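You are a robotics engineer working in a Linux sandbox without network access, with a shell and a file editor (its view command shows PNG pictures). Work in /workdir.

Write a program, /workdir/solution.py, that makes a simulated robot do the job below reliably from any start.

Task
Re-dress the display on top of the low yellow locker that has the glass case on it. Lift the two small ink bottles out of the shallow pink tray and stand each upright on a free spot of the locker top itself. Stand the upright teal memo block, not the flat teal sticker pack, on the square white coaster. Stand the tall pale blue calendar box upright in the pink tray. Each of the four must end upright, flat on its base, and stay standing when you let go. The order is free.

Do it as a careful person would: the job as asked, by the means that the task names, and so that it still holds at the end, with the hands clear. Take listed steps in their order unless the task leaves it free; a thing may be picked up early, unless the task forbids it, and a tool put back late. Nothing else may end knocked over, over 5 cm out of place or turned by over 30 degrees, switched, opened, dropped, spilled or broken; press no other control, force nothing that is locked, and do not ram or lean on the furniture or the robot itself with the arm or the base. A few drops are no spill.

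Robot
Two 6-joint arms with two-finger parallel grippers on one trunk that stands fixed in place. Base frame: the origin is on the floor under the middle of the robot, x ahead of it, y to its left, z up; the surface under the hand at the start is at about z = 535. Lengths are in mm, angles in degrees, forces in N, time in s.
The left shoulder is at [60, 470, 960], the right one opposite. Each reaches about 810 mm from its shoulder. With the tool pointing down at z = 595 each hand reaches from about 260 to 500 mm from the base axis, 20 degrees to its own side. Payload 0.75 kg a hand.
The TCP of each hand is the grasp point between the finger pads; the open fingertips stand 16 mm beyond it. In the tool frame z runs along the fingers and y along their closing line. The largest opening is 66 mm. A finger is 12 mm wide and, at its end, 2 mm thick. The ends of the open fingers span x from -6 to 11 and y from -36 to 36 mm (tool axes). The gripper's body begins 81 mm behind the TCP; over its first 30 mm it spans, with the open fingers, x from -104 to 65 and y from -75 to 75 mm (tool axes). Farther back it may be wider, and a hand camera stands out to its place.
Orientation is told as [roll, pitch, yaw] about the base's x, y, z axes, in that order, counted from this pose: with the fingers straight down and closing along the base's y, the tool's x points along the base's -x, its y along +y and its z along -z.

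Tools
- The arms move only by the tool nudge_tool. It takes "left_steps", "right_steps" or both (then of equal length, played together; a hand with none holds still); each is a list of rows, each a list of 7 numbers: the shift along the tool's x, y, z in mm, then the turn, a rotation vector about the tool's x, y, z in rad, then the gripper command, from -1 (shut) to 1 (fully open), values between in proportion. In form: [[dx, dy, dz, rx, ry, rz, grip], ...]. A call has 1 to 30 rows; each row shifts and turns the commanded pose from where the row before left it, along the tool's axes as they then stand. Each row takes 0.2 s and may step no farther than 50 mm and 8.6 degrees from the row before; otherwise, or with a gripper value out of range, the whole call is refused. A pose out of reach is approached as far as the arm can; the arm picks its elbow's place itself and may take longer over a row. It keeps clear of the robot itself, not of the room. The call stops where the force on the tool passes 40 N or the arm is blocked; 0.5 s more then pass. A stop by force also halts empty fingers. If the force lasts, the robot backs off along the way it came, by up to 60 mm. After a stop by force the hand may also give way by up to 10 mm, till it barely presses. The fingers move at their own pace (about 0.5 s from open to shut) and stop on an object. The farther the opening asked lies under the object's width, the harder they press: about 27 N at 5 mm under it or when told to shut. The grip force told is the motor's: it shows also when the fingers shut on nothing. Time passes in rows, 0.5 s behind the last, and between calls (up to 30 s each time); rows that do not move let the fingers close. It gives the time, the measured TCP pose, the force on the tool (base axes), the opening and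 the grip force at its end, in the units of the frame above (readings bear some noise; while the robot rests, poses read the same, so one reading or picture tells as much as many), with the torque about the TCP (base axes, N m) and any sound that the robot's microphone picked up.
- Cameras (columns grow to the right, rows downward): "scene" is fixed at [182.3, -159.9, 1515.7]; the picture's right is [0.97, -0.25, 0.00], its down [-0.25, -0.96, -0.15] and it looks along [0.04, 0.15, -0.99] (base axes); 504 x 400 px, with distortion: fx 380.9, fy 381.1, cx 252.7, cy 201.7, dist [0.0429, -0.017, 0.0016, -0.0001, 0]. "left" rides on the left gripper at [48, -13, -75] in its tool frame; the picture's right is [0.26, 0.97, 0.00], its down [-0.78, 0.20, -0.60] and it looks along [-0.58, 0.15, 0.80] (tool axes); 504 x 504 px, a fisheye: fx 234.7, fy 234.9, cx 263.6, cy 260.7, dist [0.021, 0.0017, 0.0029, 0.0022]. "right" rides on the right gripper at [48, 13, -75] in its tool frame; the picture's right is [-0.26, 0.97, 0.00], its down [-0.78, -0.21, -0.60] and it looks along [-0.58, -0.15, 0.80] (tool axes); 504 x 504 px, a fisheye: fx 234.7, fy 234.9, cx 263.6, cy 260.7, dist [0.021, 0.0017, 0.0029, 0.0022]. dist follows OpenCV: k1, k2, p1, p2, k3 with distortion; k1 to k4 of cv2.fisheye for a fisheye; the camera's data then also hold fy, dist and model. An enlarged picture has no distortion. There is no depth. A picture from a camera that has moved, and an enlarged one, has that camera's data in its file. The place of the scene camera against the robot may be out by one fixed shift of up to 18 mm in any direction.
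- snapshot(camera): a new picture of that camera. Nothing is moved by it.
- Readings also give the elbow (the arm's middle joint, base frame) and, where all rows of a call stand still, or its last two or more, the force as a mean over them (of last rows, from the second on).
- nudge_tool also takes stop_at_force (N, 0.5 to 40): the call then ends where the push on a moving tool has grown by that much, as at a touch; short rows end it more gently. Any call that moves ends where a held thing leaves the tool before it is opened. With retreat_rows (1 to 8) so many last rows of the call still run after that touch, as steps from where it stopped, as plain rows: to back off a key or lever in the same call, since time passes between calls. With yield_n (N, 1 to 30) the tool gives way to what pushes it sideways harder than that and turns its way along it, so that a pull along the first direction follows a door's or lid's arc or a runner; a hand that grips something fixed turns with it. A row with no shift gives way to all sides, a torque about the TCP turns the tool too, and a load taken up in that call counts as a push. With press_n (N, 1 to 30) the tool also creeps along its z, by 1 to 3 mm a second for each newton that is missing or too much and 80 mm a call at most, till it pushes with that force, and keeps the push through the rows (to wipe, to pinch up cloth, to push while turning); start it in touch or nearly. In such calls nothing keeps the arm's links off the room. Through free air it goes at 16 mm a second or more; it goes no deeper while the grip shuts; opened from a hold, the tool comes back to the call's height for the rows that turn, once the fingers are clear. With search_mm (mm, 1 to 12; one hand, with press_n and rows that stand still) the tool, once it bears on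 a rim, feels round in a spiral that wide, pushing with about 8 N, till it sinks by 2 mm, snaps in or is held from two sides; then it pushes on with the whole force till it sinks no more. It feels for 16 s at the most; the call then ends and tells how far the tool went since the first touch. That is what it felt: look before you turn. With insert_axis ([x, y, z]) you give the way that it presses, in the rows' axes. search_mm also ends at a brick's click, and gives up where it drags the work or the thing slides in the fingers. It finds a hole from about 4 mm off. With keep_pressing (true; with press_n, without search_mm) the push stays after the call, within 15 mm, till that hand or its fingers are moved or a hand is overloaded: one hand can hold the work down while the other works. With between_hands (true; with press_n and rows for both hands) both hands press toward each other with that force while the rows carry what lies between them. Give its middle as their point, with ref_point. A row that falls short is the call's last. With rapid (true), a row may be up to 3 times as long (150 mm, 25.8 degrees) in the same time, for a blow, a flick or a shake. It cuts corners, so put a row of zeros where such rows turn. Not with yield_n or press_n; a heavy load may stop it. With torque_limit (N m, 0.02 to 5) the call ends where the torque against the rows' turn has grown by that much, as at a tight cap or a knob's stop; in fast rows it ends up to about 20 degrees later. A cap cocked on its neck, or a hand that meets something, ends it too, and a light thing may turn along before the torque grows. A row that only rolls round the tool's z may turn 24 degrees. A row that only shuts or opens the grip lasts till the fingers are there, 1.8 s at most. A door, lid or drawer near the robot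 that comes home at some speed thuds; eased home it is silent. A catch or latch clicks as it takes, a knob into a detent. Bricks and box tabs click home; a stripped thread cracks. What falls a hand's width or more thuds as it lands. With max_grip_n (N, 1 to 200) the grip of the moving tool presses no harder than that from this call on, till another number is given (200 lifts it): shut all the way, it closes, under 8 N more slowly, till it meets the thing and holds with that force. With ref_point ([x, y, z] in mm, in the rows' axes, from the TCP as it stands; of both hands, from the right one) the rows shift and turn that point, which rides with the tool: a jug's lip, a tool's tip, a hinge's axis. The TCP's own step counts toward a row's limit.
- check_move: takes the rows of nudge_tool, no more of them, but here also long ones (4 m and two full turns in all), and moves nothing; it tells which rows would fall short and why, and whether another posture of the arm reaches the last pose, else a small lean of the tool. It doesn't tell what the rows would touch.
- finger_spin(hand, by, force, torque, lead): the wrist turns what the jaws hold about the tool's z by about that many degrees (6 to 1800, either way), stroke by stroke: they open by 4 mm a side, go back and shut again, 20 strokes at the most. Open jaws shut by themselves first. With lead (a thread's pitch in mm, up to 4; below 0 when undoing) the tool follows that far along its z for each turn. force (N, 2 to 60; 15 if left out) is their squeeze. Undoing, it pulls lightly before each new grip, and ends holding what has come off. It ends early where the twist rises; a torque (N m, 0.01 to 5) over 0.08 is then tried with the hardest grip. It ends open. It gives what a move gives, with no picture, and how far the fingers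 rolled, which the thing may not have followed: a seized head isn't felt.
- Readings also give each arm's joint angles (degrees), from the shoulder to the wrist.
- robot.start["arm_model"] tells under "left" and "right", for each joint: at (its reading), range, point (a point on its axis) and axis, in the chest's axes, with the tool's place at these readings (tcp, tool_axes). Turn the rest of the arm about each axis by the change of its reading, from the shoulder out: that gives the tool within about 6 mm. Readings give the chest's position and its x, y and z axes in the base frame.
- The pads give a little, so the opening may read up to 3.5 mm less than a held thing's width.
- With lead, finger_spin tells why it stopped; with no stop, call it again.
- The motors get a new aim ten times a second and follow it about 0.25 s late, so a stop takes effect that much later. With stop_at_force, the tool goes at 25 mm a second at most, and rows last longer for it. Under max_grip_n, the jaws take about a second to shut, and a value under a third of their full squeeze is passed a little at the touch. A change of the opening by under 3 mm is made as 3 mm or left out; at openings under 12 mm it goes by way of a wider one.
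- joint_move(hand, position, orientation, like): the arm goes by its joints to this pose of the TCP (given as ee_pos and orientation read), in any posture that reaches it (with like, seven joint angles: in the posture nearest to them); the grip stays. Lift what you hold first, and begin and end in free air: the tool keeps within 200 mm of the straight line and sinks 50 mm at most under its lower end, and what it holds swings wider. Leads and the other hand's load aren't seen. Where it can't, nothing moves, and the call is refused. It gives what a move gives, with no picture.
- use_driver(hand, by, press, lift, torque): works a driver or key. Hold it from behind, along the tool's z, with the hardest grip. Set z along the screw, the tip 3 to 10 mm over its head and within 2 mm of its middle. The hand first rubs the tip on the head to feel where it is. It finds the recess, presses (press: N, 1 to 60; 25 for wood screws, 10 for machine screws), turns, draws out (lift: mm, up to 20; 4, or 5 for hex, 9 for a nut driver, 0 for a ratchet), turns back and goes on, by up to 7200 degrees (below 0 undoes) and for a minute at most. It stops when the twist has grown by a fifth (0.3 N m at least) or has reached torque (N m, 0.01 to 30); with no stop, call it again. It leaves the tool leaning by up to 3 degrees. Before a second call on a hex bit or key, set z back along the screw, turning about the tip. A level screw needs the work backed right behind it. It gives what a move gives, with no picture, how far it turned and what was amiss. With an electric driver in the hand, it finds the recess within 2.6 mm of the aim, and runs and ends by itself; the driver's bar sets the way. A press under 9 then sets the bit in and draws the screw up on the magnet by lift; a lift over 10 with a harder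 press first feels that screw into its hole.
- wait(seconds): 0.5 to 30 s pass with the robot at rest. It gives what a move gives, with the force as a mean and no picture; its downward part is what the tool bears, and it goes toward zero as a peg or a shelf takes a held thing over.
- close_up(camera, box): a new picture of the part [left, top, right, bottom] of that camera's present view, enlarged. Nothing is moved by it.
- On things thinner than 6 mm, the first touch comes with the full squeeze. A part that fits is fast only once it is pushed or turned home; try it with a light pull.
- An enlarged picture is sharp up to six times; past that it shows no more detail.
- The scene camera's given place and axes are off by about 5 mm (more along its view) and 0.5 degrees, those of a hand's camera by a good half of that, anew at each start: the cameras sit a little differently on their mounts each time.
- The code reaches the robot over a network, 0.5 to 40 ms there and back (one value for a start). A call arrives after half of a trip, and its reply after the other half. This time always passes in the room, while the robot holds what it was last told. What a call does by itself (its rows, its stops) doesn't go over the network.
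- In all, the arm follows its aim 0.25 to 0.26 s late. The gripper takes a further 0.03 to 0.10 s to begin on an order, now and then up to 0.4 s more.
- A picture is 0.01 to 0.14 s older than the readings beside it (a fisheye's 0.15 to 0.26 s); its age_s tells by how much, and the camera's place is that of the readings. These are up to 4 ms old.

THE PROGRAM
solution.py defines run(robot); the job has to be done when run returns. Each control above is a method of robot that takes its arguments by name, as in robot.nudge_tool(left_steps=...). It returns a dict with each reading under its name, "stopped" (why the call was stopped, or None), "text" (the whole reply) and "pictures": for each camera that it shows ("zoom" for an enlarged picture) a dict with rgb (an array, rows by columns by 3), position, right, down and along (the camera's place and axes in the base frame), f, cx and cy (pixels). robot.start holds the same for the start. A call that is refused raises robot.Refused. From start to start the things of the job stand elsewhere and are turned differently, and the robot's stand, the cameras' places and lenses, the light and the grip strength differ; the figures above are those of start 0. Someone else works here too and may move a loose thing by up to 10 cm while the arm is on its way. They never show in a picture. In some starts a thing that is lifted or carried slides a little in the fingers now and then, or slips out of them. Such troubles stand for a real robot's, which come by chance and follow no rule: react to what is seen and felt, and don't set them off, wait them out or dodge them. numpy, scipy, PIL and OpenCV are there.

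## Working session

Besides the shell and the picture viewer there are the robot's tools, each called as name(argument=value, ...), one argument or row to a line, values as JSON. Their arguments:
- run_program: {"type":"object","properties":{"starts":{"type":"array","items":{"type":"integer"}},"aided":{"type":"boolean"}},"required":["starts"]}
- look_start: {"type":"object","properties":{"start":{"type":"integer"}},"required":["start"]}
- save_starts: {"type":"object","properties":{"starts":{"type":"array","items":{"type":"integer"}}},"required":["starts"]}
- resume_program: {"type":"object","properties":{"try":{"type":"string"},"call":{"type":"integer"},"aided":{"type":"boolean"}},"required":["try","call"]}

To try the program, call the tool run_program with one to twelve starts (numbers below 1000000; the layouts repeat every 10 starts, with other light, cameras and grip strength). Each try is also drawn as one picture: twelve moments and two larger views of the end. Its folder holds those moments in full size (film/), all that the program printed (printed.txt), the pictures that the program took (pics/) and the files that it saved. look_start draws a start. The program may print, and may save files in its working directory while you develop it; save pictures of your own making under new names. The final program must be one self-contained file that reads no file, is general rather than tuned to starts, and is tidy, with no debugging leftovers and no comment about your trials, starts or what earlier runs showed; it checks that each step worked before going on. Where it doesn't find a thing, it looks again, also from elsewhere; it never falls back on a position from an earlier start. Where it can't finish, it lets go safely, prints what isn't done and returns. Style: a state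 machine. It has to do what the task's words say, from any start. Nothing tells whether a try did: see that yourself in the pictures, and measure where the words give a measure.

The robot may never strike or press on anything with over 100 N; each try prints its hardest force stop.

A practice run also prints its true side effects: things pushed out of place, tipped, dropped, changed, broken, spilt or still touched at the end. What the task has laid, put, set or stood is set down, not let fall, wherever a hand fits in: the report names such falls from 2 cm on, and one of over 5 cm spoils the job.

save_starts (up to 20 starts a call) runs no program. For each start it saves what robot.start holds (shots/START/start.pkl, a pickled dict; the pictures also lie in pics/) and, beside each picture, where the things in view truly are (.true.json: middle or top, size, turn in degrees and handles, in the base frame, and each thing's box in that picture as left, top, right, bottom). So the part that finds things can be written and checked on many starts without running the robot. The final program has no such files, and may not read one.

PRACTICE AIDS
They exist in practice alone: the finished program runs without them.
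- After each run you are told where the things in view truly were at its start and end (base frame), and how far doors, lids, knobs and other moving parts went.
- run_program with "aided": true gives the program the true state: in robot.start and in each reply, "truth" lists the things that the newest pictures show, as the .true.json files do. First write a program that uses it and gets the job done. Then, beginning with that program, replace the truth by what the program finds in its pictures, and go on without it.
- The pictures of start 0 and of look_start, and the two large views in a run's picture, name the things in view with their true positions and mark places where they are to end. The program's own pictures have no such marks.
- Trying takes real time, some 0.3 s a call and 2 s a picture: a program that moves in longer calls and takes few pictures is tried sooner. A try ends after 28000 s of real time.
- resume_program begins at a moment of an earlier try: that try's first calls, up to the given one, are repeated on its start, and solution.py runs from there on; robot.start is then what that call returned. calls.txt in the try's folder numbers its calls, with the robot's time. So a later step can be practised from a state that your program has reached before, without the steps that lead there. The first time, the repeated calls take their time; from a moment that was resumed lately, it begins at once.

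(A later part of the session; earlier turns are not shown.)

```bash
cd /workdir && cat src/a_geometry.py src/b_things.py
```

```text
"""Re-dress the display on the yellow locker.

The arms read their own pose only roughly, so every picture is matched against
the outlines of the known things: one filter keeps the poses of the things and
the errors of the cameras. A state machine then moves one thing at a time and
looks again after every step. Lengths are in mm, angles in rad.
"""
import itertools

import cv2
import numpy as np
from scipy.spatial import ConvexHull
from scipy.spatial.transform import Rotation

TOP = 535.0  # height of the locker top
DEG = np.pi / 180
TOOL_DOWN = np.diag([-1.0, 1.0, -1.0, 1.0])
HANDS = ("left", "right")
BARRED = 1000.0  # the cost of what cannot be done


# ------------------------------------------------------------------ geometry

def frame(shift=(0, 0, 0), turn=(0, 0, 0)):
    """Poses (..., 4, 4) from shifts and rotation vectors."""
    shift, turn = np.broadcast_arrays(np.asarray(shift, float), np.asarray(turn, float))
    pose = np.zeros(shift.shape[:-1] + (4, 4))
    rotation = Rotation.from_rotvec(turn.reshape(-1, 3).copy()).as_matrix()
    pose[..., :3, :3] = rotation.reshape(shift.shape + (3,))
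    pose[..., :3, 3] = shift
    pose[..., 3, 3] = 1
    return pose


def vec(x, y, z):
    return np.stack(np.broadcast_arrays(x, y, z), -1).astype(float)


def flat(x, y, z, yaw):
    """Level poses."""
    return frame(vec(x, y, z), vec(0, 0, yaw))


def heading(pose):
    return np.arctan2(pose[1, 0], pose[0, 0])


def grid(*axes):
    """All combinations of the given values, one flat array for each."""
    return [a.ravel() for a in np.meshgrid(*axes, indexing="ij")]


def unit(v):
    return v / (np.linalg.norm(v, axis=-1, keepdims=True) + 1e-12)


def ramp(x, zero, one):
    return np.clip((x - zero) / (one - zero), 0, 1)


def closeness(gap, wanted):
    """A cost that grows as a gap shrinks below the wanted one, and bars a touch."""
    return 8 * ramp(gap, wanted, 0) ** 2 + 40 * ramp(gap, wanted / 2, 0) ** 2 + BARRED * (gap < 2) * (1.1 - gap / 20)


def turned(pose, vectors):
    return vectors @ np.swapaxes(pose[..., :3, :3], -1, -2)


def placed(pose, points):
    return turned(pose, points) + pose[..., None, :3, 3]


def inverse(pose):
    back = np.zeros_like(pose)
    back[..., :3, :3] = np.swapaxes(pose[..., :3, :3], -1, -2)
    back[..., :3, 3] = -(back[..., :3, :3] @ pose[..., :3, 3:])[..., 0]
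    back[..., 3, 3] = 1
    return back


def nudged(pose, step):
    """The pose shifted by step[:3] and turned about its own origin by step[3:] (base axes)."""
    step = np.asarray(step, float)
    new = frame(turn=step[..., 3:]) @ pose
    new[..., :3, 3] = pose[..., :3, 3] + step[..., :3]
    return new


def difference(start, end):
    """The step that nudged() needs to get from start to end."""
    rotation = end[..., :3, :3] @ np.swapaxes(start[..., :3, :3], -1, -2)
    turn = Rotation.from_matrix(rotation.reshape(-1, 3, 3)).as_rotvec().reshape(rotation.shape[:-1])
    return np.concatenate([end[..., :3, 3] - start[..., :3, 3], turn], -1)


def leverage(pose, points, directions):
    """How far each part of such a step moves these points along these directions."""
    return np.c_[directions, np.cross(points - pose[:3, 3], directions)]


def offset(start, end):
    """How far apart two poses are; a degree counts about as much as a millimetre."""
    return np.linalg.norm(difference(start, end) * (1, 1, 1, 50, 50, 50), axis=-1)


def unlike(poses, apart):
    """The numbers of the poses that are this far apart from all that were taken before them."""
    taken, left = [], np.arange(len(poses))
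    while len(left):
        taken.append(left[0])
        left = left[offset(poses[left[0]], poses[left]) > apart]
    return taken


def between(start, end, spin, shares):
    """Poses along the straight line from start to end that turn by spin about the vertical."""
    rest = difference(start, nudged(end, (0, 0, 0, 0, 0, -spin)))
    return nudged(nudged(start, shares[:, None] * rest), shares[:, None] * (0, 0, 0, 0, 0, spin))


def raised(pose, height):
    return frame(vec(0, 0, height)) @ pose


def block(x, y, z):
    """Corners of a box; each argument is a (low, high) pair or a centred size."""
    spans = [(-s / 2, s / 2) if np.isscalar(s) else s for s in (x, y, z)]
    return np.array(list(itertools.product(*spans)), float)


def drum(radius, low, high):
    angle, z = grid(np.arange(12) * 30 * DEG, [low, high])
    return vec(radius * np.cos(angle), radius * np.sin(angle), z)


class Solid:
    """A convex piece. One with a colour shows in pictures; one without is clear glass or robot."""

    def __init__(self, corners, colour=None, pitch=11.0, keep=None, roughness=0.4):
        hull = ConvexHull(corners)
        self.corners, self.colour, self.pitch, self.roughness = corners, colour, pitch, roughness
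        self.centre = corners.mean(0)
        self.radius = np.linalg.norm(corners - self.centre, axis=1).max()
        self.planes = np.unique(hull.equations.round(5) + 0.0, axis=0)
        points, tangents, faces = [], [], []
        for i, others in enumerate(hull.neighbors):
            for j in others[others > i]:
                normals = hull.equations[[i, j], :3]
                a, b = corners[np.intersect1d(hull.simplices[i], hull.simplices[j])]
                if normals[0] @ normals[1] > 0.9999 or (keep and not keep(a, b)):
                    continue
                count = max(1, round(np.linalg.norm(b - a) / pitch))
                points += [a + (b - a) * (k + 0.5) / count for k in range(count)]
                tangents += [unit(b - a)] * count
                faces += [normals] * count
        self.points, self.tangents, self.faces = map(np.array, (points, tangents, faces))
        self.skin = np.vstack([corners, self.points])

    def outline(self, pose, eye):
        """Edge points, their outward directions as seen from eye, and which lie on the silhouette."""
        points = placed(pose, self.points)
        sight = points - eye
        first, second = (turned(pose, self.faces[:, k]) for k in (0, 1))
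        rim = ((first * sight).sum(-1) < 0) != ((second * sight).sum(-1) < 0)
        outward = unit(np.cross(turned(pose, self.tangents), sight))
        outward *= np.sign((outward * (first + second)).sum(-1, keepdims=True))
        return points, outward, rim

    def distance(self, pose, points):
        """Distance of points from the piece, negative inside (a lower bound off its edges)."""
        local = placed(inverse(pose), points)
        return (local @ self.planes[:, :3].T + self.planes[:, 3]).max(-1)

    def hides(self, pose, eye, points, grow=0.0):
        """Which points cannot be seen from eye for this piece."""
        back = inverse(pose)
        start, end = (placed(back, p) @ self.planes[:, :3].T + self.planes[:, 3] - grow
                      for p in (eye[None], points))
        share = start / (start - end + 1e-12)
        enter = np.where(start > 0, np.where(end < 0, share, 2), 0).max(-1)
        leave = np.where((start <= 0) & (end > 0), share, 1).min(-1)
        return enter < leave


class Glossy(Solid):
    """A dark box under glass. A face that mirrors the ground looks like it, but for its border."""

    def outline(self, pose, eye):
        points = placed(pose, self.points)
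        sight, ray = points - eye, unit(placed(pose, self.centre[None]) - eye)
        normals = np.array([turned(pose, self.faces[:, k]) for k in (0, 1)])
        front, facing = (normals * sight).sum(-1) < 0, -(normals * ray).sum(-1)
        dark = front & ((facing > 0.75) | (ray[..., 2] + 2 * facing * normals[..., 2] > -0.3))
        face, other = np.where(dark[0, ..., None], normals, normals[::-1])
        outward = unit(np.cross(turned(pose, self.tangents), sight))
        outward *= np.sign((outward * other).sum(-1, keepdims=True))
        return points - 3 * face * front.all(0)[..., None], outward, dark[0] != dark[1]

# -------------------------------------------------------------------- things

class Thing:
    """A known shape (origin in the middle of its base) and where it is believed to be."""

    def __init__(self, name, solids, size=None, period=180, hard=None):
        self.name, self.solids, self.size = name, solids, size
        self.hard = hard or solids  # what can be bumped into
        self.period = period * DEG  # it looks the same after this turn
        self.furniture = name == "locker"
        self.shown = [s for s in solids if s.colour]
        self.skin = np.vstack([s.skin for s in solids])
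        self.pose = None
        self.known = False  # found, and not missed since
        self.handled = False  # it may have been knocked over
        self.dropped = False  # it fell, and has not been set down since
        self.hold = None  # its pose in the tool frame while it is held
        self.sure_hold = None  # the last such pose that was beyond doubt
        self.grain = None  # the edges in the last picture that showed how it is held
        self.steady = False  # the last picture showed it unmoved in the fingers
        self.visible = 0.0  # share of its outline that the last picture could show
        self.sighting = 0.0  # share of that which the picture confirmed
        self.small = self.shown[-1].radius < 30

    @property
    def middle(self):
        return placed(self.pose, self.solids[0].centre[None])[0]

    @property
    def bottom(self):
        return placed(self.pose, self.skin)[:, 2].min()

    @property
    def top(self):
        return placed(self.pose, self.skin)[:, 2].max()

    @property
    def upright(self):
        return self.pose[2, 2] > np.cos(10 * DEG)

    @property
    def in_sight(self):
        """Whether the last picture showed it where it is believed to be."""
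        return self.visible >= 0.15 and self.sighting >= 0.5

    @property
    def beyond_doubt(self):
        return self.visible >= 0.25 and self.sighting >= 0.8

    @property
    def evidence(self):
        """How strongly the last picture spoke for its pose (or against it, below zero)."""
        return self.visible * (self.sighting - 0.5)

    def fits(self, opening):
        """Whether fingers this far apart can be holding it."""
        return min(abs(opening + 1.5 - width) for width in self.size) < 4

    def rests(self):
        """The ways in which it may rest on a level surface, the upright one first."""
        if not self.handled:
            return [np.eye(4)]
        ways = [frame(turn=turn) @ frame(-vec(0, 0, self.size[2] / 2))
                for turn in ((90 * DEG, 0, 0), (0, 90 * DEG, 0))]
        return [np.eye(4)] + [raised(way, -placed(way, self.skin)[:, 2].min()) for way in ways]


def carton(name, size, colour, movable=False, period=180):
    solid = Solid(block(size[0], size[1], (0, size[2])), colour)
    return Thing(name, [solid], size if movable else None, period)


def tray(length, width, height, wall):
    rims = [block(length, sorted((side * width / 2, side * (width / 2 - wall))), (0, height)) for side in (-1, 1)]
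    rims += [block(sorted((side * length / 2, side * (length / 2 - wall))), width, (0, height)) for side in (-1, 1)]
    hard = [Solid(corners) for corners in (block(length, width, (0, wall)), *rims)]
    return Thing("tray", [Solid(block(length, width, (0, height)), "pink")], hard=hard)


def bottle(name, cap_colour):
    """Clear glass, the ink in it, and the cap."""
    solids = [Solid(block(42, 34, (0, 38))),
              Glossy(block(35.5, 27.5, (4, 32)), "not ground", 5, roughness=0.8),
              Solid(drum(13, 42, 56), cap_colour, 7)]
    return Thing(name, solids, (42, 34, 56), hard=solids[::2])


def bookmark_glass(name, height, lean, middle, colour):
    strips = placed(frame(middle, (0, lean * DEG, 0)), block(7, 36, 200))
    return Thing(name, [Solid(drum(34, 0, height)), Solid(strips, colour, 14, roughness=2)], period=1)


LOCKER_DEPTH = 400.0


def make_things():
    def long_top_edge(a, b):
        return a[2] == b[2] == 0 and a[0] == b[0]

    locker = Solid(block(LOCKER_DEPTH, 1100, (-400, 0)), "yellow", 20, long_top_edge)
    wall = Solid(block((LOCKER_DEPTH / 2 + 22, 400), 1800, (0, 900)), pitch=2000)
    shelf = Solid(block((151, 312), 322, (110, 750)), "shelf blue", 25, lambda a, b: min(a[2], b[2]) < 750, 3)
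    margin = Solid(block((151, 312), 440, (110, 750)), pitch=25)
    return [
        Thing("locker", [locker, shelf, margin, wall]),
        tray(139.4, 109.4, 13.4, 4),
        carton("coaster", (95, 95, 4), "white", period=90),
        carton("memo block", (85, 30, 100), "teal", True),
        carton("calendar box", (120, 45, 110), "pale blue", True),
        bottle("white-capped bottle", "white"),
        bottle("black-capped bottle", "dark"),
        carton("teal sticker pack", (55, 75, 8), "mint"),
        carton("pink sticker pack", (55, 75, 8), "salmon"),
        bookmark_glass("tall glass", 130, 15, (13, 0, 105), "cream"),
        bookmark_glass("low glass", 75, 28, (31, 0, 98), "pale blue"),
    ]
```

```bash
cd /workdir && cat src/c_view.py src/d_arm.py
```

```text
# ------------------------------------------------------------------ pictures

def lens_pose(picture):
    axes = np.array([picture[k] for k in ("right", "down", "along")], float).T
    return frame(picture["position"], Rotation.from_matrix(axes).as_rotvec())


def patches(pixels, gap):
    """The groups of these pixels that lie within gap of each other, the largest first."""
    groups = cv2.connectedComponents(cv2.dilate(pixels.astype(np.uint8), np.ones((gap, gap))))[1] * pixels
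    sizes = np.bincount(groups.ravel())[1:]
    return [groups == 1 + k for k in np.argsort(-sizes) if sizes[k] > 20]


def hull(pixels):
    filled = np.zeros(pixels.shape, np.uint8)
    return cv2.fillConvexPoly(filled, cv2.convexHull(cv2.findNonZero(pixels.astype(np.uint8))), 1) > 0


def largest_patch(pixels):
    groups = patches(cv2.medianBlur(pixels.astype(np.uint8), 3) > 0, 13)
    return (hull(groups[0]) if groups else np.zeros(pixels.shape)).astype(np.float32)


class View:
    """One picture with its lens. Colours are told relative to the locker's yellow."""

    def __init__(self, picture):
        self.lens = picture
        self.f = picture["f"]
        self.pose = lens_pose(picture)
        self.screens = []  # (solid, pose, grow) of the robot's parts
        self.rgb = picture["rgb"].astype(np.float32)
        self.colours = self.classify()
        self.inside = np.zeros(self.rgb.shape[:2], np.float32)
        self.inside[3:-3, 3:-3] = 1
        if picture.get("model") == "fisheye":
            row, column = np.indices(self.inside.shape)
            self.inside *= np.hypot(column - picture["cx"], row - picture["cy"]) < 1.11 * self.f

    def classify(self):
        """For each colour, how well each pixel fits it (0 to 1)."""
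        log = np.log(cv2.GaussianBlur(self.rgb, (0, 0), 0.7) + 6)
        light, red, blue = log[..., 1], log[..., 0] - log[..., 1], log[..., 2] - log[..., 1]
        top = (blue < -0.35) & (np.abs(red - 0.07) < 0.2) & (light > np.log(50))
        if top.sum() > 500:
            top &= light >= np.percentile(light[top], 40)
            typical = [np.median(c[top]) for c in (light, red, blue)]
        else:
            typical = np.log(150), 0.1, -0.56
        light, red, blue = (c - np.float32(t) for c, t in zip((light, red, blue), typical))
        blue = blue * np.float32(-0.56 / typical[2])

        def band(x, a, b, c, d):
            return np.minimum(ramp(x, a, b), ramp(x, d, c))

        lit = ramp(light, -1.6, -1.3)
        pale = ramp(blue, 0.22, 0.36) * ramp(light, -1.0, -0.7)
        yellow = ramp(blue, 0.28, 0.16) * band(red, -0.28, -0.18, 0.1, 0.18) * lit
        pink = ramp(red, 0.07, 0.16) * ramp(blue, 0.16, 0.3) * ramp(light + red, -1.4, -1.1)
        ground = np.maximum(yellow, pink)
        return {
            "yellow": yellow,
            "pink": pink,
            "teal": ramp(red, -0.25, -0.36) * band(blue, 0.08, 0.2, 0.62, 0.75) * lit,
            "white": pale * band(red, -0.26, -0.19, 0.0, 0.07),
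            "cream": pale * band(red, -0.16, -0.11, 0.07, 0.14),
            "pale blue": pale * band(red, -0.42, -0.32, -0.07, 0.0) * ramp(blue, 0.3, 0.48),
            "mint": pale * band(red, -0.4, -0.33, -0.17, -0.1) * ramp(blue, 0.66, 0.58),
            "salmon": pale * band(red, 0.0, 0.06, 0.18, 0.25),
            "dark": ramp(light + red, 0.0, -0.3) * (1 - ground),
            "not ground": 1 - ground,
            "shelf blue": largest_patch((blue - red > 1.02) & (blue > 0.68) & (lit > 0.5)),
            "ground": ground,
        }

    def grain(self, faint):
        """Each pixel's edge as a complex number that tells its direction, whichever side is the brighter."""
        log = np.log(cv2.GaussianBlur(self.rgb, (0, 0), 1) + 12)
        square = ((cv2.Sobel(log, -1, 1, 0) + 1j * cv2.Sobel(log, -1, 0, 1)) ** 2).sum(2)
        return square / (np.abs(square) + faint)

    @property
    def eye(self):
        return self.pose[:3, 3]

    def project(self, points):
        lens = self.lens
        x, y, z = np.moveaxis(((points - self.eye) @ self.pose[:3, :3]).astype(np.float32), -1, 0)
        k = [float(v) for v in lens.get("dist", [0] * 5)]
        if lens.get("model") == "fisheye":
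            radius = np.hypot(x, y) + 1e-6
            angle = np.arctan2(radius, z)
            r2 = angle * angle
            scale = angle * (1 + r2 * (k[0] + r2 * (k[1] + r2 * (k[2] + r2 * k[3])))) / radius
            x, y = x * scale, y * scale
        else:
            x, y = (np.clip(c / np.maximum(z, 1), -2, 2) for c in (x, y))
            r2 = x * x + y * y
            scale = 1 + r2 * (k[0] + r2 * (k[1] + r2 * k[4]))
            x, y = (x * scale + 2 * k[2] * x * y + k[3] * (r2 + 2 * x * x),
                    y * scale + 2 * k[3] * x * y + k[2] * (r2 + 2 * y * y))
        return x * self.f + lens["cx"], y * lens.get("fy", self.f) + lens["cy"]

    def sample(self, image, points):
        """The image's values where these points appear."""
        shape = points.shape[:-1]
        count = int(np.prod(shape))
        maps = [np.resize(c.astype(np.float32), (count // 1024 + 1, 1024))
                for c in self.project(points)]
        values = cv2.remap(image, *maps, cv2.INTER_LINEAR)
        return values.reshape((-1,) + image.shape[2:])[:count].reshape(shape + image.shape[2:])

    def sees(self, points, screens=()):
        """Which points are in the picture and neither behind the robot nor behind the screens."""
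        seen = self.sample(self.inside, points) > 0.99
        for solid, pose, grow in [*self.screens, *screens]:
            seen[seen] = ~solid.hides(pose, self.eye, points[seen], grow)
        return seen

    def mask(self, solids):
        """The pixels that these (solid, pose) pairs cover."""
        covered = np.zeros(self.inside.shape, np.float32)
        for solid, pose in solids:
            points = placed(pose, solid.skin)
            points = points[unit(points - self.eye) @ self.pose[:3, 2] > 0.2]
            if len(points):
                hull = cv2.convexHull(np.stack(self.project(points), -1).round().astype(np.int32))
                cv2.fillConvexPoly(covered, hull, 1)
        return covered

    def pixel(self, points):
        """The size of a pixel at these points."""
        return np.linalg.norm(points - self.eye, axis=-1, keepdims=True) / self.f

    def edges(self, colour, points, outward, reach):
        """How many pixels outward of each point this colour ends, and where an end was found."""
        step = outward * self.pixel(points)
        offsets = np.arange(-reach - 3, reach + 3.1, 0.5)
        lines = points[:, None] + step[:, None] * offsets[:, None]
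        fit = self.sample(self.colours[colour], lines)
        mean = (fit[:, :-4] + fit[:, 1:-3] + fit[:, 2:-2] + fit[:, 3:-1] + fit[:, 4:]) / 5
        drop = mean[:, :-8] - mean[:, 8:] + 0.2 * (fit[:, 5:-7] - fit[:, 7:-5])
        best = np.argmax(drop * (1 - 0.4 * np.abs(offsets[6:-6]) / reach), 1)
        found = drop[np.arange(len(points)), best] > 0.45
        where = offsets[6:-6][best]
        for _ in range(2):  # the share of the inner colour, blind to shade on the background
            across = where[:, None] + np.arange(-3, 3.1, 0.5)
            rgb = self.sample(self.rgb, points[:, None] + step[:, None] * across[..., None])
            outer = rgb[:, -2:].mean(1)
            contrast = rgb[:, :3].mean(1) - outer
            probe = contrast - 0.8 * unit(outer) * (contrast * unit(outer)).sum(1, keepdims=True)
            share = ((rgb[:, 2:-2] - outer[:, None]) * probe[:, None]).sum(2)
            share /= (contrast * probe).sum(1, keepdims=True) + 1e-6
            where = where - 2.25 + 0.5 * np.clip(share, 0, 1).sum(1)
        found &= np.linalg.norm(contrast, axis=1) > 12
        found &= self.sample(self.inside, points + step * (where[:, None] + 2)) > 0.99
        return where, found

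    def likeness(self, thing, poses, free):
        """For many poses: how well the thing's colours fill its outline and end there, in the free pixels."""
        product = 1
        for solid in thing.shown:
            points, outward, rim = solid.outline(poses, self.eye)
            sight = unit(points - self.eye)
            for other in thing.shown:
                if other is not solid:
                    rim &= ~other.hides(poses, self.eye, points)
            weight = rim * np.linalg.norm(np.cross(turned(poses, solid.tangents), sight), axis=-1)
            margin = outward * np.maximum(max(2.5, solid.radius / 45), 1.5 * self.pixel(points))
            colour = self.colours[solid.colour]
            around = (1 - 0.8 * colour) * (1 if thing.furniture else 0.6 + 0.4 * self.colours["ground"])
            inner, outer = (self.sample(np.dstack([self.rgb, image]), side[rim])
                            for image, side in ((colour, points - margin), (around, points + margin)))
            contrast = ramp(np.abs(inner - outer)[:, :3].max(1), 8, 30)
            fit = np.zeros(rim.shape)
            fit[rim] = inner[:, 3] * np.maximum(outer[:, 3], 0.5 * contrast)
            fit[rim] += (0.25 - fit[rim]) * (1 - self.sample(free, points[rim]))
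            product = product * ((weight * fit).sum(-1) + 0.3) / (weight.sum(-1) + 1)
        return product ** (1 / len(thing.shown))

    def agreement(self, thing, poses, field):
        """For many poses: how well the thing's edges follow the picture's; field holds grain and free pixels."""
        total = length = 0
        for solid, other in itertools.permutations(thing.shown):
            points = placed(poses, solid.points)
            first, second = ((turned(poses, solid.faces[:, k]) * (points - self.eye)).sum(-1) < 0 for k in (0, 1))
            sharp = solid.faces.prod(1).sum(-1) < 0.5
            shown = ((first != second) | (first & sharp)) & ~other.hides(poses, self.eye, points)
            points, tangents = points[shown], turned(poses, solid.tangents)[shown]
            right, down = np.subtract(self.project(points + tangents), self.project(points))
            real, imaginary, free = self.sample(field, points).T
            weight, fit = np.zeros((2,) + shown.shape)
            weight[shown] = free * np.hypot(right, down) * self.pixel(points)[:, 0] * solid.pitch
            fit[shown] = -((real - 1j * imaginary) * np.exp(2j * np.arctan2(down, right))).real
            total, length = total + (weight * fit).sum(-1), length + weight.sum(-1)
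        return total / (length + 75)

    def trace(self, thing, poses, free, freedom, stickiness):
        """The best agreement near the thing's pose or near these poses, and where; turning costs a little."""
        grain = self.grain(0.03)
        coarse, fine = (np.dstack([cv2.GaussianBlur(np.dstack([grain.real, grain.imag]), (0, 0), blur), free])
                        for blur in (2.5, 0.7))
        poses = poses[np.argsort(-self.agreement(thing, poses, coarse))[:300]]
        steps = np.random.default_rng(0).normal(size=(6, 300, 6)) * freedom
        steps[:, 0] = 0
        pivot, results = frame((0, 0, 0.6 * thing.size[2])), []
        for pose in [thing.pose, *poses[unlike(poses, 15)[:7]]]:
            for step, scale in zip(steps, (1, 1, 0.7, 0.5, 0.35, 0.25)):
                near = nudged(pose @ pivot, scale * step) @ inverse(pivot)
                twins = np.array([near, near @ flat(0, 0, 0, thing.period)])
                turns = np.linalg.norm(difference(thing.pose, twins)[..., 3:], axis=-1)
                scores = self.agreement(thing, near, fine if scale < 1 else coarse) - stickiness * turns.min(0) ** 0.5
                best = np.argmax(scores)
                pose = twins[np.argmin(turns[:, best]), best]
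            results.append((scores[best], pose))
        return max(results, key=lambda result: result[0])


# ---------------------------------------------------------------------- arms

def finger(side):
    profile = ((16, -6, 6, 2.5), (-40, -12, 30, 17), (-58, -15, 33, 19), (-85, -15, 22, 20))
    return Solid(np.array([(x, side * y, z) for z, *span, thick in profile
                           for x in span for y in (0, thick)], float))


FINGERS = {side: finger(side) for side in (-1, 1)}
UPPER_ARM, FOREARM, WRIST = 305.9, 300.0, 200.0
LINK = Solid(block((-40, 330), 100, 120), pitch=400)
RAIL_SHADOW = Solid(block((-400, -100), 2000, (-100, -61)), pitch=2000)  # hidden from a hand's own camera
OPEN = 66.0
# Joints: waist, rise of the upper arm, bend of the elbow, then roll, pitch and roll of the wrist.
LOWEST = np.array([-150, 9.7, 15, -120, 12, -171]) * DEG
HIGHEST = np.array([150, 150, 150, 120, 120, 171]) * DEG
EASY = np.array([10, 5, 15, 30, 15, 20]) * DEG  # a comfortable distance from those limits
SAG = np.array([0, 0.42, 0.1, 0, 0, 0]) * DEG  # a joint trails its command by SAG +- FRICTION
FRICTION = np.array([0.12, 1.05, 0.28, 0.06, 0.1, 0.05]) * DEG
BEAM = Solid(block((-200, 177), 2000, (-182, -97)), pitch=2000)  # it carries the arms; from the chest
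# Balls (x, y, z, radius) on forearm and hand that have to stay off that beam.
FOREARM_BALLS = np.array([(x, 0, 0, 26) for x in (150, 200, 250, 300)], float)
HAND_BALLS = np.array([(0, 0, -160, 28), (0, 0, -120, 28), (-78, 0, -112, 24), (50, 0, -77, 8),
                       (0, 63, -95, 15), (0, -63, -95, 15)], float)


def tool_pose(reply, hand):
    turn = Rotation.from_euler("xyz", reply[f"{hand}_orientation"], degrees=True)
    return frame(reply[f"{hand}_ee_pos"], turn.as_rotvec()) @ TOOL_DOWN


class Trouble(Exception):
    """A step did not work."""


class Camera:
    """A camera on a carrier whose pose is read with a small error."""

    def __init__(self, name, read, picture):
        self.name, self.read = name, read
        self.mount = inverse(read) @ lens_pose(picture)
        self.error = np.zeros(6)
        self.influence = np.eye(6)  # how each part of the error moves the pose
        self.pose = self.last_look = read

    def locate(self):
        self.pose = nudged(self.read, self.error)


class Arm(Camera):
    """One arm. All poses that go in or out are true ones; the reading's error is allowed for."""

    def __init__(self, robot, name):
        super().__init__(name, tool_pose(robot.start, name), robot.start["pictures"][name])
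        self.robot = robot
        self.side = 1 if name == "left" else -1
        self.chest = frame(robot.start["chest position"])
        self.shoulder = self.chest[:3, 3] + (60, 470 * self.side, 0)
        self.error = np.zeros(18)  # six parts each: in base axes, at the joints, in tool axes
        self.grip = 1.0
        self.slack = np.zeros(6)  # where in its friction band each joint is, -1 to 1
        self.load = None
        self.body = [Solid(block((-24, 28), 150, (-112, -81))),
                     Solid(block(80, 80, (-240, -100)), pitch=20),
                     Solid(block((-104, -30), 46, (-145, -81))),
                     Solid(block((38, 65), sorted((0, -28 * self.side)), (-92, -62)))]
        self.take(robot.start)

    def take(self, reply):
        self.read, self.opening = tool_pose(reply, self.name), reply[f"{self.name}_gripper_width"]
        self.locate()

    def locate(self):
        joints = self.solve(self.read) + self.error[6:12]
        tool, moved = self.links(joints)[2], self.links(joints + 1e-4 * np.eye(6))[2]
        self.pose = nudged(tool, self.error[:6]) @ frame(self.error[12:15], self.error[15:])
        self.influence = np.hstack([np.eye(6), difference(tool, moved).T / 1e-4,
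                                    np.kron(np.eye(2), self.pose[:3, :3])])

    def parts(self, opening=None):
        """The hand's solids with their poses in the tool frame."""
        half = (self.opening if opening is None else opening) / 2
        return ([(solid, frame((0, side * half, 0))) for side, solid in FINGERS.items()]
                + [(solid, np.eye(4)) for solid in self.body])

    def links(self, joints):
        """Frames of upper arm, forearm and tool for these joint angles."""
        waist, rise, bend, roll, pitch, twist = np.moveaxis(joints, -1, 0)
        upper = frame(self.shoulder, vec(0, 0, waist)) @ frame(turn=vec(0, -rise, 0))
        fore = upper @ frame((UPPER_ARM, 0, 0), vec(0, bend, 0))
        tool = (fore @ frame((FOREARM, 0, 0), vec(roll, 0, 0)) @ frame(turn=vec(0, pitch, 0))
                @ frame(turn=vec(twist, 0, 0)) @ frame((WRIST, 0, 0), (0, 90 * DEG, 0)))
        return upper, fore, tool

    def joints(self, poses):
        """The joint angles that the motors read at these poses."""
        tools = poses @ inverse(frame(self.error[12:15], self.error[15:]))
        return self.solve(nudged(tools, -self.error[:6])) - self.error[6:12]

    def solve(self, poses):
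        """The joint angles for which links() gives these poses of the tool."""
        x, y, z = np.moveaxis(poses[..., :3, 3] - WRIST * poses[..., :3, 2] - self.shoulder, -1, 0)
        stretch = (x * x + y * y + z * z - UPPER_ARM ** 2 - FOREARM ** 2) / (2 * UPPER_ARM * FOREARM)
        waist, bend = np.arctan2(y, x), np.arccos(np.clip(stretch, -1, 1))
        rise = np.arctan2(z, np.hypot(x, y)) + np.arctan2(FOREARM * np.sin(bend),
                                                          UPPER_ARM + FOREARM * np.cos(bend))
        fore = frame(turn=vec(0, 0, waist)) @ frame(turn=vec(0, bend - rise, 0))
        m = inverse(fore) @ poses @ frame(turn=(0, -90 * DEG, 0))
        return np.stack([waist, rise, bend, np.arctan2(m[..., 1, 0], -m[..., 2, 0]),
                         np.arccos(np.clip(m[..., 0, 0], -1, 1)),
                         np.arctan2(m[..., 0, 1], m[..., 0, 2])], -1)

    def strain(self, poses):
        """A cost for poses near the joints' limits or the robot's body; BARRED or more beyond."""
        joints = self.joints(poses)
        margin = np.minimum(joints - LOWEST, HIGHEST - joints)
        cost = (6 * ramp(margin, EASY, 0) ** 2 + BARRED * (margin < 0) * (1 - margin)).sum(-1)
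        gap = np.min([(BEAM.distance(self.chest, placed(link, balls[:, :3])) - balls[:, 3]).min(-1)
                      for link, balls in zip(self.links(joints)[1:], (FOREARM_BALLS, HAND_BALLS))], 0)
        return cost + closeness(gap - 4, 25)

    def follow(self, poses, **options):
        """Go through the poses, one a row, leading each joint by what friction holds it back."""
        joints = self.joints(np.array([self.pose, *poses]))
        if np.abs(np.diff(joints, axis=0)).max() > 90 * DEG:
            raise Trouble("the wrist cannot turn that way")
        slack = [self.slack]
        for change in np.diff(joints, axis=0):
            slack.append(np.clip(slack[-1] + change / (0.06 * DEG), -1, 1))
        commands = self.links(joints + SAG + FRICTION * np.array(slack))[2]
        rows = []
        for step in difference(np.eye(4), inverse(commands[:-1]) @ commands[1:]):
            count = int(max(np.linalg.norm(step[:3]) / 48, np.linalg.norm(step[3:]) / 0.145)) + 1
            rows += [np.r_[turned(frame(turn=-step[3:] * k / count), step[:3]), step[3:]] / count
                     for k in range(count)]
        self.slack = slack[-1]
        self.play(rows + [np.zeros(6)] * 2, **options)
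        if offset(self.pose, poses[-1]) > 35:
            raise Trouble(f"the {self.name} arm fell short of its goal")

    def line(self, start, end, speed):
        """Poses in a straight line, at most speed mm or 7 degrees apart, with a soft start and end."""
        spin = self.spin(start, end)
        step = 10 * difference(*between(start, end, spin, np.array([0, 0.1])))
        length = max(np.linalg.norm(step[:3]) / speed, np.linalg.norm(step[3:]) / (7 * DEG))
        shares = np.linspace(0, 1, int(1.6 * length) + 3)[1:]
        return between(start, end, spin, shares - 0.095 * np.sin(2 * np.pi * shares))

    def move(self, *goals, speed=35.0, **options):
        corners = [self.pose, *goals]
        self.follow(np.concatenate([self.line(a, b, speed) for a, b in zip(corners, corners[1:])]), **options)

    def reach(self, goal, speed=12.0):
        """Move, and make up for what the soft joints fell short."""
        for _ in range(4):
            if offset(self.pose, goal) < 1.2:
                break
            self.move(goal, speed=speed)

    def spin(self, start, end):
        """The turn about the vertical from start to end, the way round that the wrist allows."""
        a, b = self.joints(np.array([start, end]))
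        expected = (b - a) @ (1, 0, 0, -1, 0, -1)
        m = end[:3, :3] @ start[:3, :3].T
        angle = np.arctan2(m[1, 0] - m[0, 1], m[0, 0] + m[1, 1])
        return expected + (angle - expected + np.pi) % (2 * np.pi) - np.pi

    def set_grip(self, opening, **options):
        self.grip = 2 * opening / OPEN - 1
        self.play([np.zeros(6)] * 4, **options)

    def play(self, rows, **options):
        for first in range(0, len(rows), 30):
            steps = [[*map(float, row), self.grip] for row in rows[first:first + 30]]
            reply = self.robot.nudge_tool(**{f"{self.name}_steps": steps}, **options)
            self.take(reply)
            if reply["stopped"]:
                self.slack = np.zeros(6)
                raise Trouble(f"the {self.name} arm stopped: {reply['stopped']}")
```

```bash
cd /workdir && cat src/e_world.py
```

```text
# --------------------------------------------------------------------- world

class Chart:
    """Where the locker top is bare, and where something other than the known things stands."""

    pitch = 4.0
    cells = vec(*np.meshgrid(np.arange(150, 720, pitch), np.arange(-700, 700, pitch), indexing="ij"), TOP)
    clutter_height = 105.0
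    least = 60  # cells; a smaller patch is shade or noise

    def __init__(self):
        self.seen, self.bare = np.zeros((2,) + self.cells.shape[:2])
        self.faced = np.zeros(self.seen.shape, bool)  # in some picture, even if behind a known thing
        self.to_clutter = self.to_doubt = self.to_unknown = np.zeros_like(self.seen)

    def add(self, view, things, inland):
        screens = [(solid, thing.pose, 9) for thing in things
                   for solid in (thing.shown[1:] if thing.furniture else thing.solids)]
        steep = unit(view.eye - self.cells)[..., 2] > 0.6
        seen = (inland > 15) & (view.pixel(self.cells)[..., 0] < 3.5) & steep
        seen[seen] = view.sees(self.cells[seen])
        self.faced |= seen
        seen[seen] = view.sees(self.cells[seen], screens)
        light = np.log(view.sample(cv2.GaussianBlur(view.rgb[..., 1], (0, 0), 0.7), self.cells) + 12)
        lines = seen & (cv2.morphologyEx(light, cv2.MORPH_BLACKHAT, np.ones((9, 9))) > 0.17)
        covered = seen & (view.sample(view.colours["yellow"], self.cells) < 0.3)
        for patch in patches(covered | lines, 5):  # glass shows only by its frame and its contents
            if (patch & covered).sum() > self.least:
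                covered = covered | hull(patch)
        self.seen += seen
        self.bare += seen & ~covered
        clutter = np.zeros_like(seen)
        for patch in patches(self.bare < 0.5 * self.seen, 3):
            clutter |= patch & (patch.sum() > self.least)
        self.to_clutter, self.to_doubt, self.to_unknown = (
            self.pitch * cv2.distanceTransform(free.astype(np.uint8), cv2.DIST_L2, 3).clip(0, 250)
            for free in (~clutter, ~clutter & (self.seen > 0), self.faced | (inland <= 30)))

    def forget(self, thing):
        """What was taken for clutter round here may have been this thing."""
        near = np.linalg.norm(self.cells - thing.pose[:3, 3], axis=-1) < 150
        near &= self.bare < 0.5 * self.seen
        self.seen[near] = self.bare[near] = self.faced[near] = 0

    def read(self, table, points):
        index = np.rint((points[..., :2] - self.cells[0, 0, :2]) / self.pitch).astype(int)
        return table[tuple(np.moveaxis(np.clip(index, 0, np.array(table.shape) - 1), -1, 0))]

    def crowding(self, points):
        """A cost for bringing sets of points near the clutter or down where no camera has looked."""
        clutter, unknown = (
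            np.maximum(self.read(table, points), points[..., 2] - TOP - self.clutter_height).min(-1)
            for table in (self.to_clutter, self.to_unknown))
        return closeness(clutter - 4, 35) + 6 * ramp(unknown, 20, 0)


ARM_DOUBT = np.r_[3, 3, 3, np.array([0.4, 0.4, 0.6, 0.7, 0.5, 0.8, 2.4, 2.2, 2.4]) * DEG,
                  2.5, 2.5, 2.5, np.array([0.4, 0.4, 0.4]) * DEG]
SURE = 0.65  # a thing is confirmed when this share of its visible outline matches


class World:
    """Where the things stand and how far each camera is off, with one joint covariance."""

    def __init__(self, robot):
        self.robot = robot
        self.arms = [Arm(robot, name) for name in HANDS]
        self.scene = Camera("scene", frame((350, -100, TOP)), robot.start["pictures"]["scene"])
        self.things = {thing.name: thing for thing in make_things()}
        self.chart = Chart()
        self.slots, size = {}, 0
        for member in [*self.things.values(), self.scene, *self.arms]:
            self.slots[member] = slice(size, size + (18 if member in self.arms else 6))
            size = self.slots[member].stop
        self.spread = np.eye(size)
        self.doubt(self.scene, (2, 2, 10), 0.6, afresh=True)
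        shared = np.zeros((size, 2))  # the scene camera sets the frame, so both arms are off alike in it
        for arm in self.arms:
            self.spread[self.slots[arm], self.slots[arm]] = np.diag(ARM_DOUBT ** 2)
            shared[self.slots[arm]][:2] = 14 * np.eye(2)
        self.spread += shared @ shared.T

    @property
    def known(self):
        return [thing for thing in self.things.values() if thing.known]

    def holder(self, thing):
        return next((arm for arm in self.arms if arm.load is thing), None)

    def doubt(self, member, shift, degrees, afresh=False):
        """Add to the uncertainty of a pose."""
        slot = slice(self.slots[member].start, self.slots[member].start + 6)
        if afresh:
            self.spread[slot] = self.spread[:, slot] = 0
        sigma = np.r_[np.ones(3) * shift, np.ones(3) * degrees * DEG]
        self.spread[slot, slot] += np.diag(sigma ** 2)

    def put(self, thing, pose):
        """Start over with this pose for the thing."""
        thing.pose, thing.known = pose, True
        thing.dropped |= pose[2, 2] < 0.5 and not self.holder(thing)
        if self.holder(thing):
            thing.hold = inverse(self.holder(thing).pose) @ pose
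            self.doubt(thing, (2, 3, 2), 1 if thing.small else 3, afresh=True)
        elif thing.furniture:
            self.doubt(thing, (15, 15, 0.5), (0.1, 0.1, 1), afresh=True)
        elif thing.name.endswith("glass"):
            self.doubt(thing, (15, 15, 2), (1, 2, 15), afresh=True)
        elif thing.handled and not thing.small:
            self.doubt(thing, (15, 15, 2), (2, 2, 15), afresh=True)
        else:
            self.doubt(thing, (15, 15, 0.5), (0.3, 0.3, 15), afresh=True)

    def attach(self, arm, thing):
        """The fingers have closed on the thing, which centres it and squares it more or less."""
        arm.load = thing
        hold = inverse(arm.pose) @ thing.pose
        across = np.argmax(np.abs(hold[1, :3]))
        if across < 2 and np.argmin(np.abs(np.subtract(thing.size[:2], arm.opening + 1))) != across:
            hold, across = hold @ flat(0, 0, 0, np.pi / 2), 1 - across
        axis = hold[:3, across] * np.sign(hold[1, across])
        skew = np.cross(axis, (0, 1, 0))
        hold[:3, 3] -= axis * (axis @ placed(hold, thing.solids[0].centre[None])[0])
        self.put(thing, arm.pose @ frame(turn=skew / 2) @ hold)
        self.doubt(thing, 0, np.abs(skew) / 2 / DEG)
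        thing.sure_hold, thing.grain = thing.hold, None

    def detach(self, arm):
        """The fingers have let go; the thing is taken to stand where it was held."""
        self.refresh()
        thing, arm.load = arm.load, None
        if thing:
            self.put(thing, flat(*thing.pose[:2, 3], self.floor(thing.pose[None, :3, 3])[0], heading(thing.pose)))

    def refresh(self):
        """Let held things ride with their hands."""
        for arm in self.arms:
            if arm.load:
                arm.load.pose = arm.pose @ arm.load.hold

    def shift(self, step):
        for member, slot in self.slots.items():
            if isinstance(member, Camera):
                member.error = member.error + step[slot]
                member.locate()
            elif self.holder(member):
                member.hold = frame(step[slot][:3], step[slot][3:]) @ member.hold
            elif member.known:
                member.pose = nudged(member.pose, step[slot])
        self.refresh()

    def floor(self, points):
        """The height of what a thing would stand on at these points."""
        height = np.full(points.shape[:-1], TOP)
        for base in (self.things["tray"], self.things["coaster"]):
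            if base.known:
                probe = vec(points[..., 0], points[..., 1], TOP + 2)
                height[base.solids[0].distance(base.pose, probe) < 0] = TOP + 4
        return height

    def inland(self, points):
        """How far these points lie from the long edges of the locker top."""
        locker = self.things["locker"]
        return LOCKER_DEPTH / 2 - np.abs(placed(inverse(locker.pose), points)[..., 0])

    # --- looking

    def look(self, camera, wanted=(), doubted=None):
        """Take a picture and bring everything up to date; wanted things are sought everywhere."""
        view = View(self.robot.snapshot(camera=camera.name)["pictures"][camera.name])
        known = self.known
        self.digest(camera, view, wanted, doubted)
        for thing in self.known:
            if thing not in known and not thing.furniture:
                self.chart.forget(thing)
        if self.things["locker"].known:
            self.chart.add(view, self.known, self.inland(Chart.cells))

    def digest(self, camera, view, wanted=(), doubted=None):
        if camera in self.arms:
            camera.read[:3, 3] += view.eye - (camera.read @ camera.mount)[:3, 3]
            camera.locate()
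            way = min(np.linalg.norm(difference(camera.last_look, camera.read) * (1, 1, 1, 200, 200, 100)), 200)
            self.doubt(camera, 0.3 + 0.01 * way, 0.1 + 0.003 * way)
            camera.last_look = camera.read
        self.refresh()
        held = camera.load if camera in self.arms else None
        if held:  # between the flat pads it mainly slides and pitches
            self.aim(camera, view)
            held.steady = held.grain is None or self.unmoved(view, held) or (held.small and self.track(view, held))
            self.doubt(held, (1, 0.2, 1) if held.steady else (2, 0.3, 4),
                       np.array([1, 2, 1]) * (0.15 if held.small else 0.7))
        for thing in self.known:
            if not self.holder(thing):
                self.doubt(thing, (0.3, 0.3, 0), (0, 0, 0.3))
        spread, total = self.fit(camera, view)
        for thing in self.things.values():
            if not thing.known:
                sought = (thing in wanted or thing is doubted) and (thing.furniture or self.things["locker"].known)
            elif self.holder(thing):
                sought = thing is held and not (thing.steady or thing.small)
            elif thing is doubted:
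                sought = not thing.beyond_doubt
            else:
                sought = thing.evidence < -0.06 and not thing.furniture
            for pose in self.search(view, thing) if sought else ():
                spread, total = self.retry(camera, view, thing, pose, total) or (spread, total)
                if thing.known and thing.beyond_doubt:
                    break
        if doubted and doubted.known and doubted.small and doubted.visible > 0.15 and not held:
            pose = self.second_opinion(view, doubted)
            if pose is not None:
                self.shift(-total)
                self.put(doubted, pose)
                spread = self.fit(camera, view)[0]
        self.spread = spread
        if held and held.beyond_doubt:
            held.sure_hold = held.hold
        if held and (held.steady or held.evidence > 0):
            held.grain = view.grain(1)

    def unmoved(self, view, thing):
        """Whether the held thing's edges lie where they did in the hand's earlier picture."""
        own = cv2.dilate(view.mask([(solid, thing.pose) for solid in thing.shown]), np.ones((5, 5)))
        own *= cv2.erode(self.free(view, thing), np.ones((7, 7)))
        before, now = (grain[own > 0] for grain in (thing.grain, view.grain(1)))
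        return np.vdot(before, now).real > 0.46 * np.linalg.norm(before) * np.linalg.norm(now)

    def track(self, view, thing):
        """Find a bottle that has moved in the fingers by its edges: from so near, it mirrors all colours."""
        score, pose = view.trace(thing, self.candidates(view, thing, None), self.free(view, thing),
                                 freedom=(2, 2, 2, 0.05, 0.05, 0.04), stickiness=0.075)
        if score > 0.4 and offset(thing.pose, pose) > 6:
            self.put(thing, pose)
        return score > 0.4

    def second_opinion(self, view, thing):
        """A bottle's pose, if its edges show that it stands or lies otherwise than its colours suggest."""
        x, y, yaw = grid(*[np.arange(-18, 19, 3)] * 2, np.arange(0, 360, 15) * DEG)
        spots = thing.middle + vec(x, y, 0)
        level = flat(spots[:, 0], spots[:, 1], self.floor(spots), yaw)
        poses = np.concatenate([level[yaw < np.pi]] + [level @ rest for rest in thing.rests()[1:]])
        score, pose = view.trace(thing, poses, self.free(view, thing),
                                 freedom=(2, 2, 0, 0, 0, 0.12), stickiness=0.02)
        if thing.upright:
            changed = pose[2, 2] < 0.5 or abs(np.sin(2 * (heading(pose) - heading(thing.pose)))) > 0.45
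        else:
            changed = offset(thing.pose, pose) > 25
        return pose if changed and score > 0.38 else None

    def retry(self, camera, view, thing, pose, total):
        """Fit the picture again with the thing at this pose; undo that unless it then matches better."""
        margin = 0.02 if self.holder(thing) else 0.08 + 0.1 * (pose[2, 2] < 0.5 and not thing.small)
        needed = max(0.02, thing.evidence * thing.known) + margin
        newcomer = None if self.holder(thing) or (thing.known and pose is thing.pose) else thing
        before = [dict(vars(member)) for member in self.slots], self.spread.copy()
        self.shift(-total)
        self.put(thing, pose)
        result = self.fit(camera, view, newcomer)
        if thing.sighting >= 0.2 if thing.furniture else thing.sighting >= SURE and thing.evidence >= needed:
            return result
        for member, state in zip(self.slots, before[0]):
            vars(member).update(state)
        self.spread = before[1]
        self.aim(camera, view)
        return None

    def aim(self, camera, view):
        """Put the picture where its camera is believed to be, and note what the robot hides."""
        view.pose = camera.pose @ camera.mount
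        view.screens = [(RAIL_SHADOW, camera.pose, 3)] if camera in self.arms else []
        for arm in self.arms:
            grow = 3 if arm is camera else 14
            view.screens += [(solid, arm.pose @ pose, grow) for solid, pose in arm.parts()
                             if solid.distance(arm.pose @ pose, view.eye[None]) > grow + 1]
            view.screens += [(LINK, pose, grow) for pose in arm.links(arm.joints(arm.pose))[:2]]

    def blends(self, view, solid, points, outward, strict):
        """Where the solid's colour goes on beyond its outline and what is behind may account for that.

        That is any known thing and, unless strict, whatever is not the bare top."""
        margin = 3 * outward * view.pixel(points)
        colour = view.colours[solid.colour]
        blends = np.minimum(view.sample(colour, points + margin), view.sample(colour, points - margin)) > 0.5
        if blends.any():
            rays = (points + margin - view.eye)[blends]
            behind = view.eye + rays * (TOP + 1 - view.eye[2]) / np.minimum(rays[:, 2:], -1)
            plain = view.sees(behind, [(other, thing.pose, 0) for thing in self.known for other in thing.solids
                                       if other is not solid and thing.name != "tray" and not thing.furniture])
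            if not strict:
                plain &= (self.inland(behind) > 5) & (self.chart.read(self.chart.to_clutter, behind) > 40)
            blends[blends] = ~plain
        return blends

    def clear_outline(self, view, thing, solid, strict):
        """The points of the solid's outline that can show, their outward directions, and its full length."""
        points, outward, rim = solid.outline(thing.pose, view.eye)
        whole = rim.sum()
        screens = [(other, owner.pose, 0.5 if owner is thing else 1.5)
                   for owner in self.known for other in owner.shown if other is not solid]
        rim[rim] = view.sees(points[rim] + (0, 0, 2.5), screens)
        if rim.any() and not thing.furniture:
            rim[rim] = ~self.blends(view, solid, points[rim], outward[rim], strict)
        return points[rim], outward[rim], whole

    def measure(self, camera, view, reach, newcomer):
        """Rows of the linear system: how far each visible bit of outline is off, in pixels."""
        self.aim(camera, view)
        rows, gaps, noise = [np.zeros((0, len(self.spread)))], [[]], [[]]
        for thing in self.known:
            whole = shown = matched = 0
            for solid in thing.shown if self.holder(thing) in (None, camera) else ():
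                points, outward, length = self.clear_outline(view, thing, solid, thing is newcomer)
                whole += length
                if not len(points):
                    continue
                gap, found = view.edges(solid.colour, points, outward, reach)
                pixel = view.pixel(points)
                row = np.zeros((len(points), len(self.spread)))
                by_camera = leverage(camera.pose, points, outward) / pixel
                if self.holder(thing):
                    row[:, self.slots[thing]] = by_camera @ np.kron(np.eye(2), camera.pose[:3, :3])
                else:
                    row[:, self.slots[thing]] = leverage(thing.pose, points, outward) / pixel
                    row[:, self.slots[camera]] = -by_camera @ camera.influence
                sigma = np.hypot(0.5, solid.roughness / pixel[:, 0])
                shown += len(points)
                matched += (found & (np.abs(gap) < 2 * sigma + 0.3)).sum()
                rows.append(row[found])
                gaps.append(gap[found])
                noise.append(sigma[found])
            thing.visible, thing.sighting = shown / max(whole, 1), matched / max(shown, 1)
        return np.vstack(rows), np.concatenate(gaps), np.concatenate(noise)

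    def fit(self, camera, view, newcomer=None):
        """Move all poses till the outlines match the picture. Gives the covariance and the change."""
        prior = np.linalg.inv(self.spread)
        total = np.zeros(len(prior))
        for reach in (5, 4, 3, 3) if camera is self.scene else (24, 18, 12, 8, 5, 4, 4):
            rows, gaps, noise = self.measure(camera, view, reach, newcomer)
            step = np.zeros(len(prior))
            for _ in range(4):
                misfit = (gaps - rows @ step) / np.maximum(2 * noise, reach / 2 - 1)
                weighted = rows.T / (2 * noise * (1 + misfit ** 2)) ** 2
                information = prior + weighted @ rows
                step = np.linalg.solve(information, weighted @ gaps - prior @ total)
            self.shift(step)
            total += step
        self.measure(camera, view, 4, newcomer)
        return np.linalg.inv(information), total

    def candidates(self, view, thing, image):
        """Poses in which the thing might be, going by where its colour shows."""
        if thing.furniture:
            x, y = grid(np.arange(340, 560, 5), np.arange(-400, 200, 7))
            return flat(x, y, TOP, 0)
        if self.holder(thing):
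            swing = np.arange(-80, 81, 8) if thing.small else np.arange(-28, 29, 4)
            along, down, pitch, roll = grid(np.arange(-24, 25, 4), np.arange(-12, 45, 4), swing, [-14, -7, 0, 7, 14])
            holds = frame(vec(along, 0, down), vec(roll, pitch, 0) * DEG) @ thing.sure_hold
            pads = vec(0, 0, [-8, 2, 12])
            gripped = np.min([solid.distance(holds, pads).min(-1) for solid in thing.hard], 0) < 4
            return self.holder(thing).pose @ holds[gripped]
        pitch = 3 if thing.small else 5
        x, y = grid(np.arange(150, 700, pitch), np.arange(-600, 600, pitch))
        spots = vec(x, y, TOP)
        spots = spots[(self.inland(spots) > 10) & (view.pixel(spots)[:, 0] < thing.shown[-1].radius / 7.5)]
        near = self.things["tray"].pose if thing.pose is None and thing.small else thing.pose
        if near is not None:
            spots = spots[np.linalg.norm(spots - near[:3, 3], axis=1) < 200]
        if thing.size:
            spots[:, 2] = self.floor(spots)
        solid, poses = thing.shown[-1], []
        probes = solid.centre + 0.7 * (solid.corners - solid.centre)
        for rest in thing.rests():
            period = thing.period if rest[2, 2] > 0.9 else 2 * np.pi
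            for yaw in np.arange(0, period - 0.01, 8 * DEG):
                turn = flat(0, 0, 0, yaw) @ rest
                filled = view.sample(image, spots[:, None] + placed(turn, probes)).mean(1)
                best = np.argsort(-filled)[:120]
                poses.append(frame(spots[best[filled[best] > 0.25]]) @ turn)
        return np.concatenate(poses)

    def free(self, view, thing):
        """The pixels that neither the robot nor another thing accounts for."""
        taken = [(solid, other.pose) for other in self.known for solid in other.shown
                 if other is not thing and other.evidence > -0.1 and not other.furniture
                 and not (thing.size and other.name == "tray") and not self.holder(thing)]
        return view.inside * cv2.erode(1 - view.mask(taken + [screen[:2] for screen in view.screens]), None)

    def search(self, view, thing):
        """Poses worth trying: the one believed, then a few unlike ones that explain the picture better."""
        if thing.known and thing.sighting > 0.2:
            yield thing.pose
        free = self.free(view, thing)
        poses = self.candidates(view, thing, view.colours[thing.shown[-1].colour] * free)
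        if not len(poses):
            return
        scores = view.likeness(thing, poses, free) - 0.1 * (poses[:, 2, 2] < 0.5)
        least = 0.06 if thing.furniture else 0.5 if thing.pose is None else 0.3
        if thing.known:
            least = max(least, view.likeness(thing, thing.pose[None], free)[0] + 0.03)
        for _ in range(1 if thing.furniture else 3):
            if scores.max() <= least:
                return
            best = poses[np.argmax(scores)]
            scores[offset(best, poses) < 15] = 0
            if thing.pose is not None and thing.period > DEG:  # of look-alike turns, the nearest
                turns = best @ flat(0, 0, 0, np.arange(0, 6.2, thing.period))
                best = turns[np.argmin(offset(thing.pose, turns))]
            yield best
```

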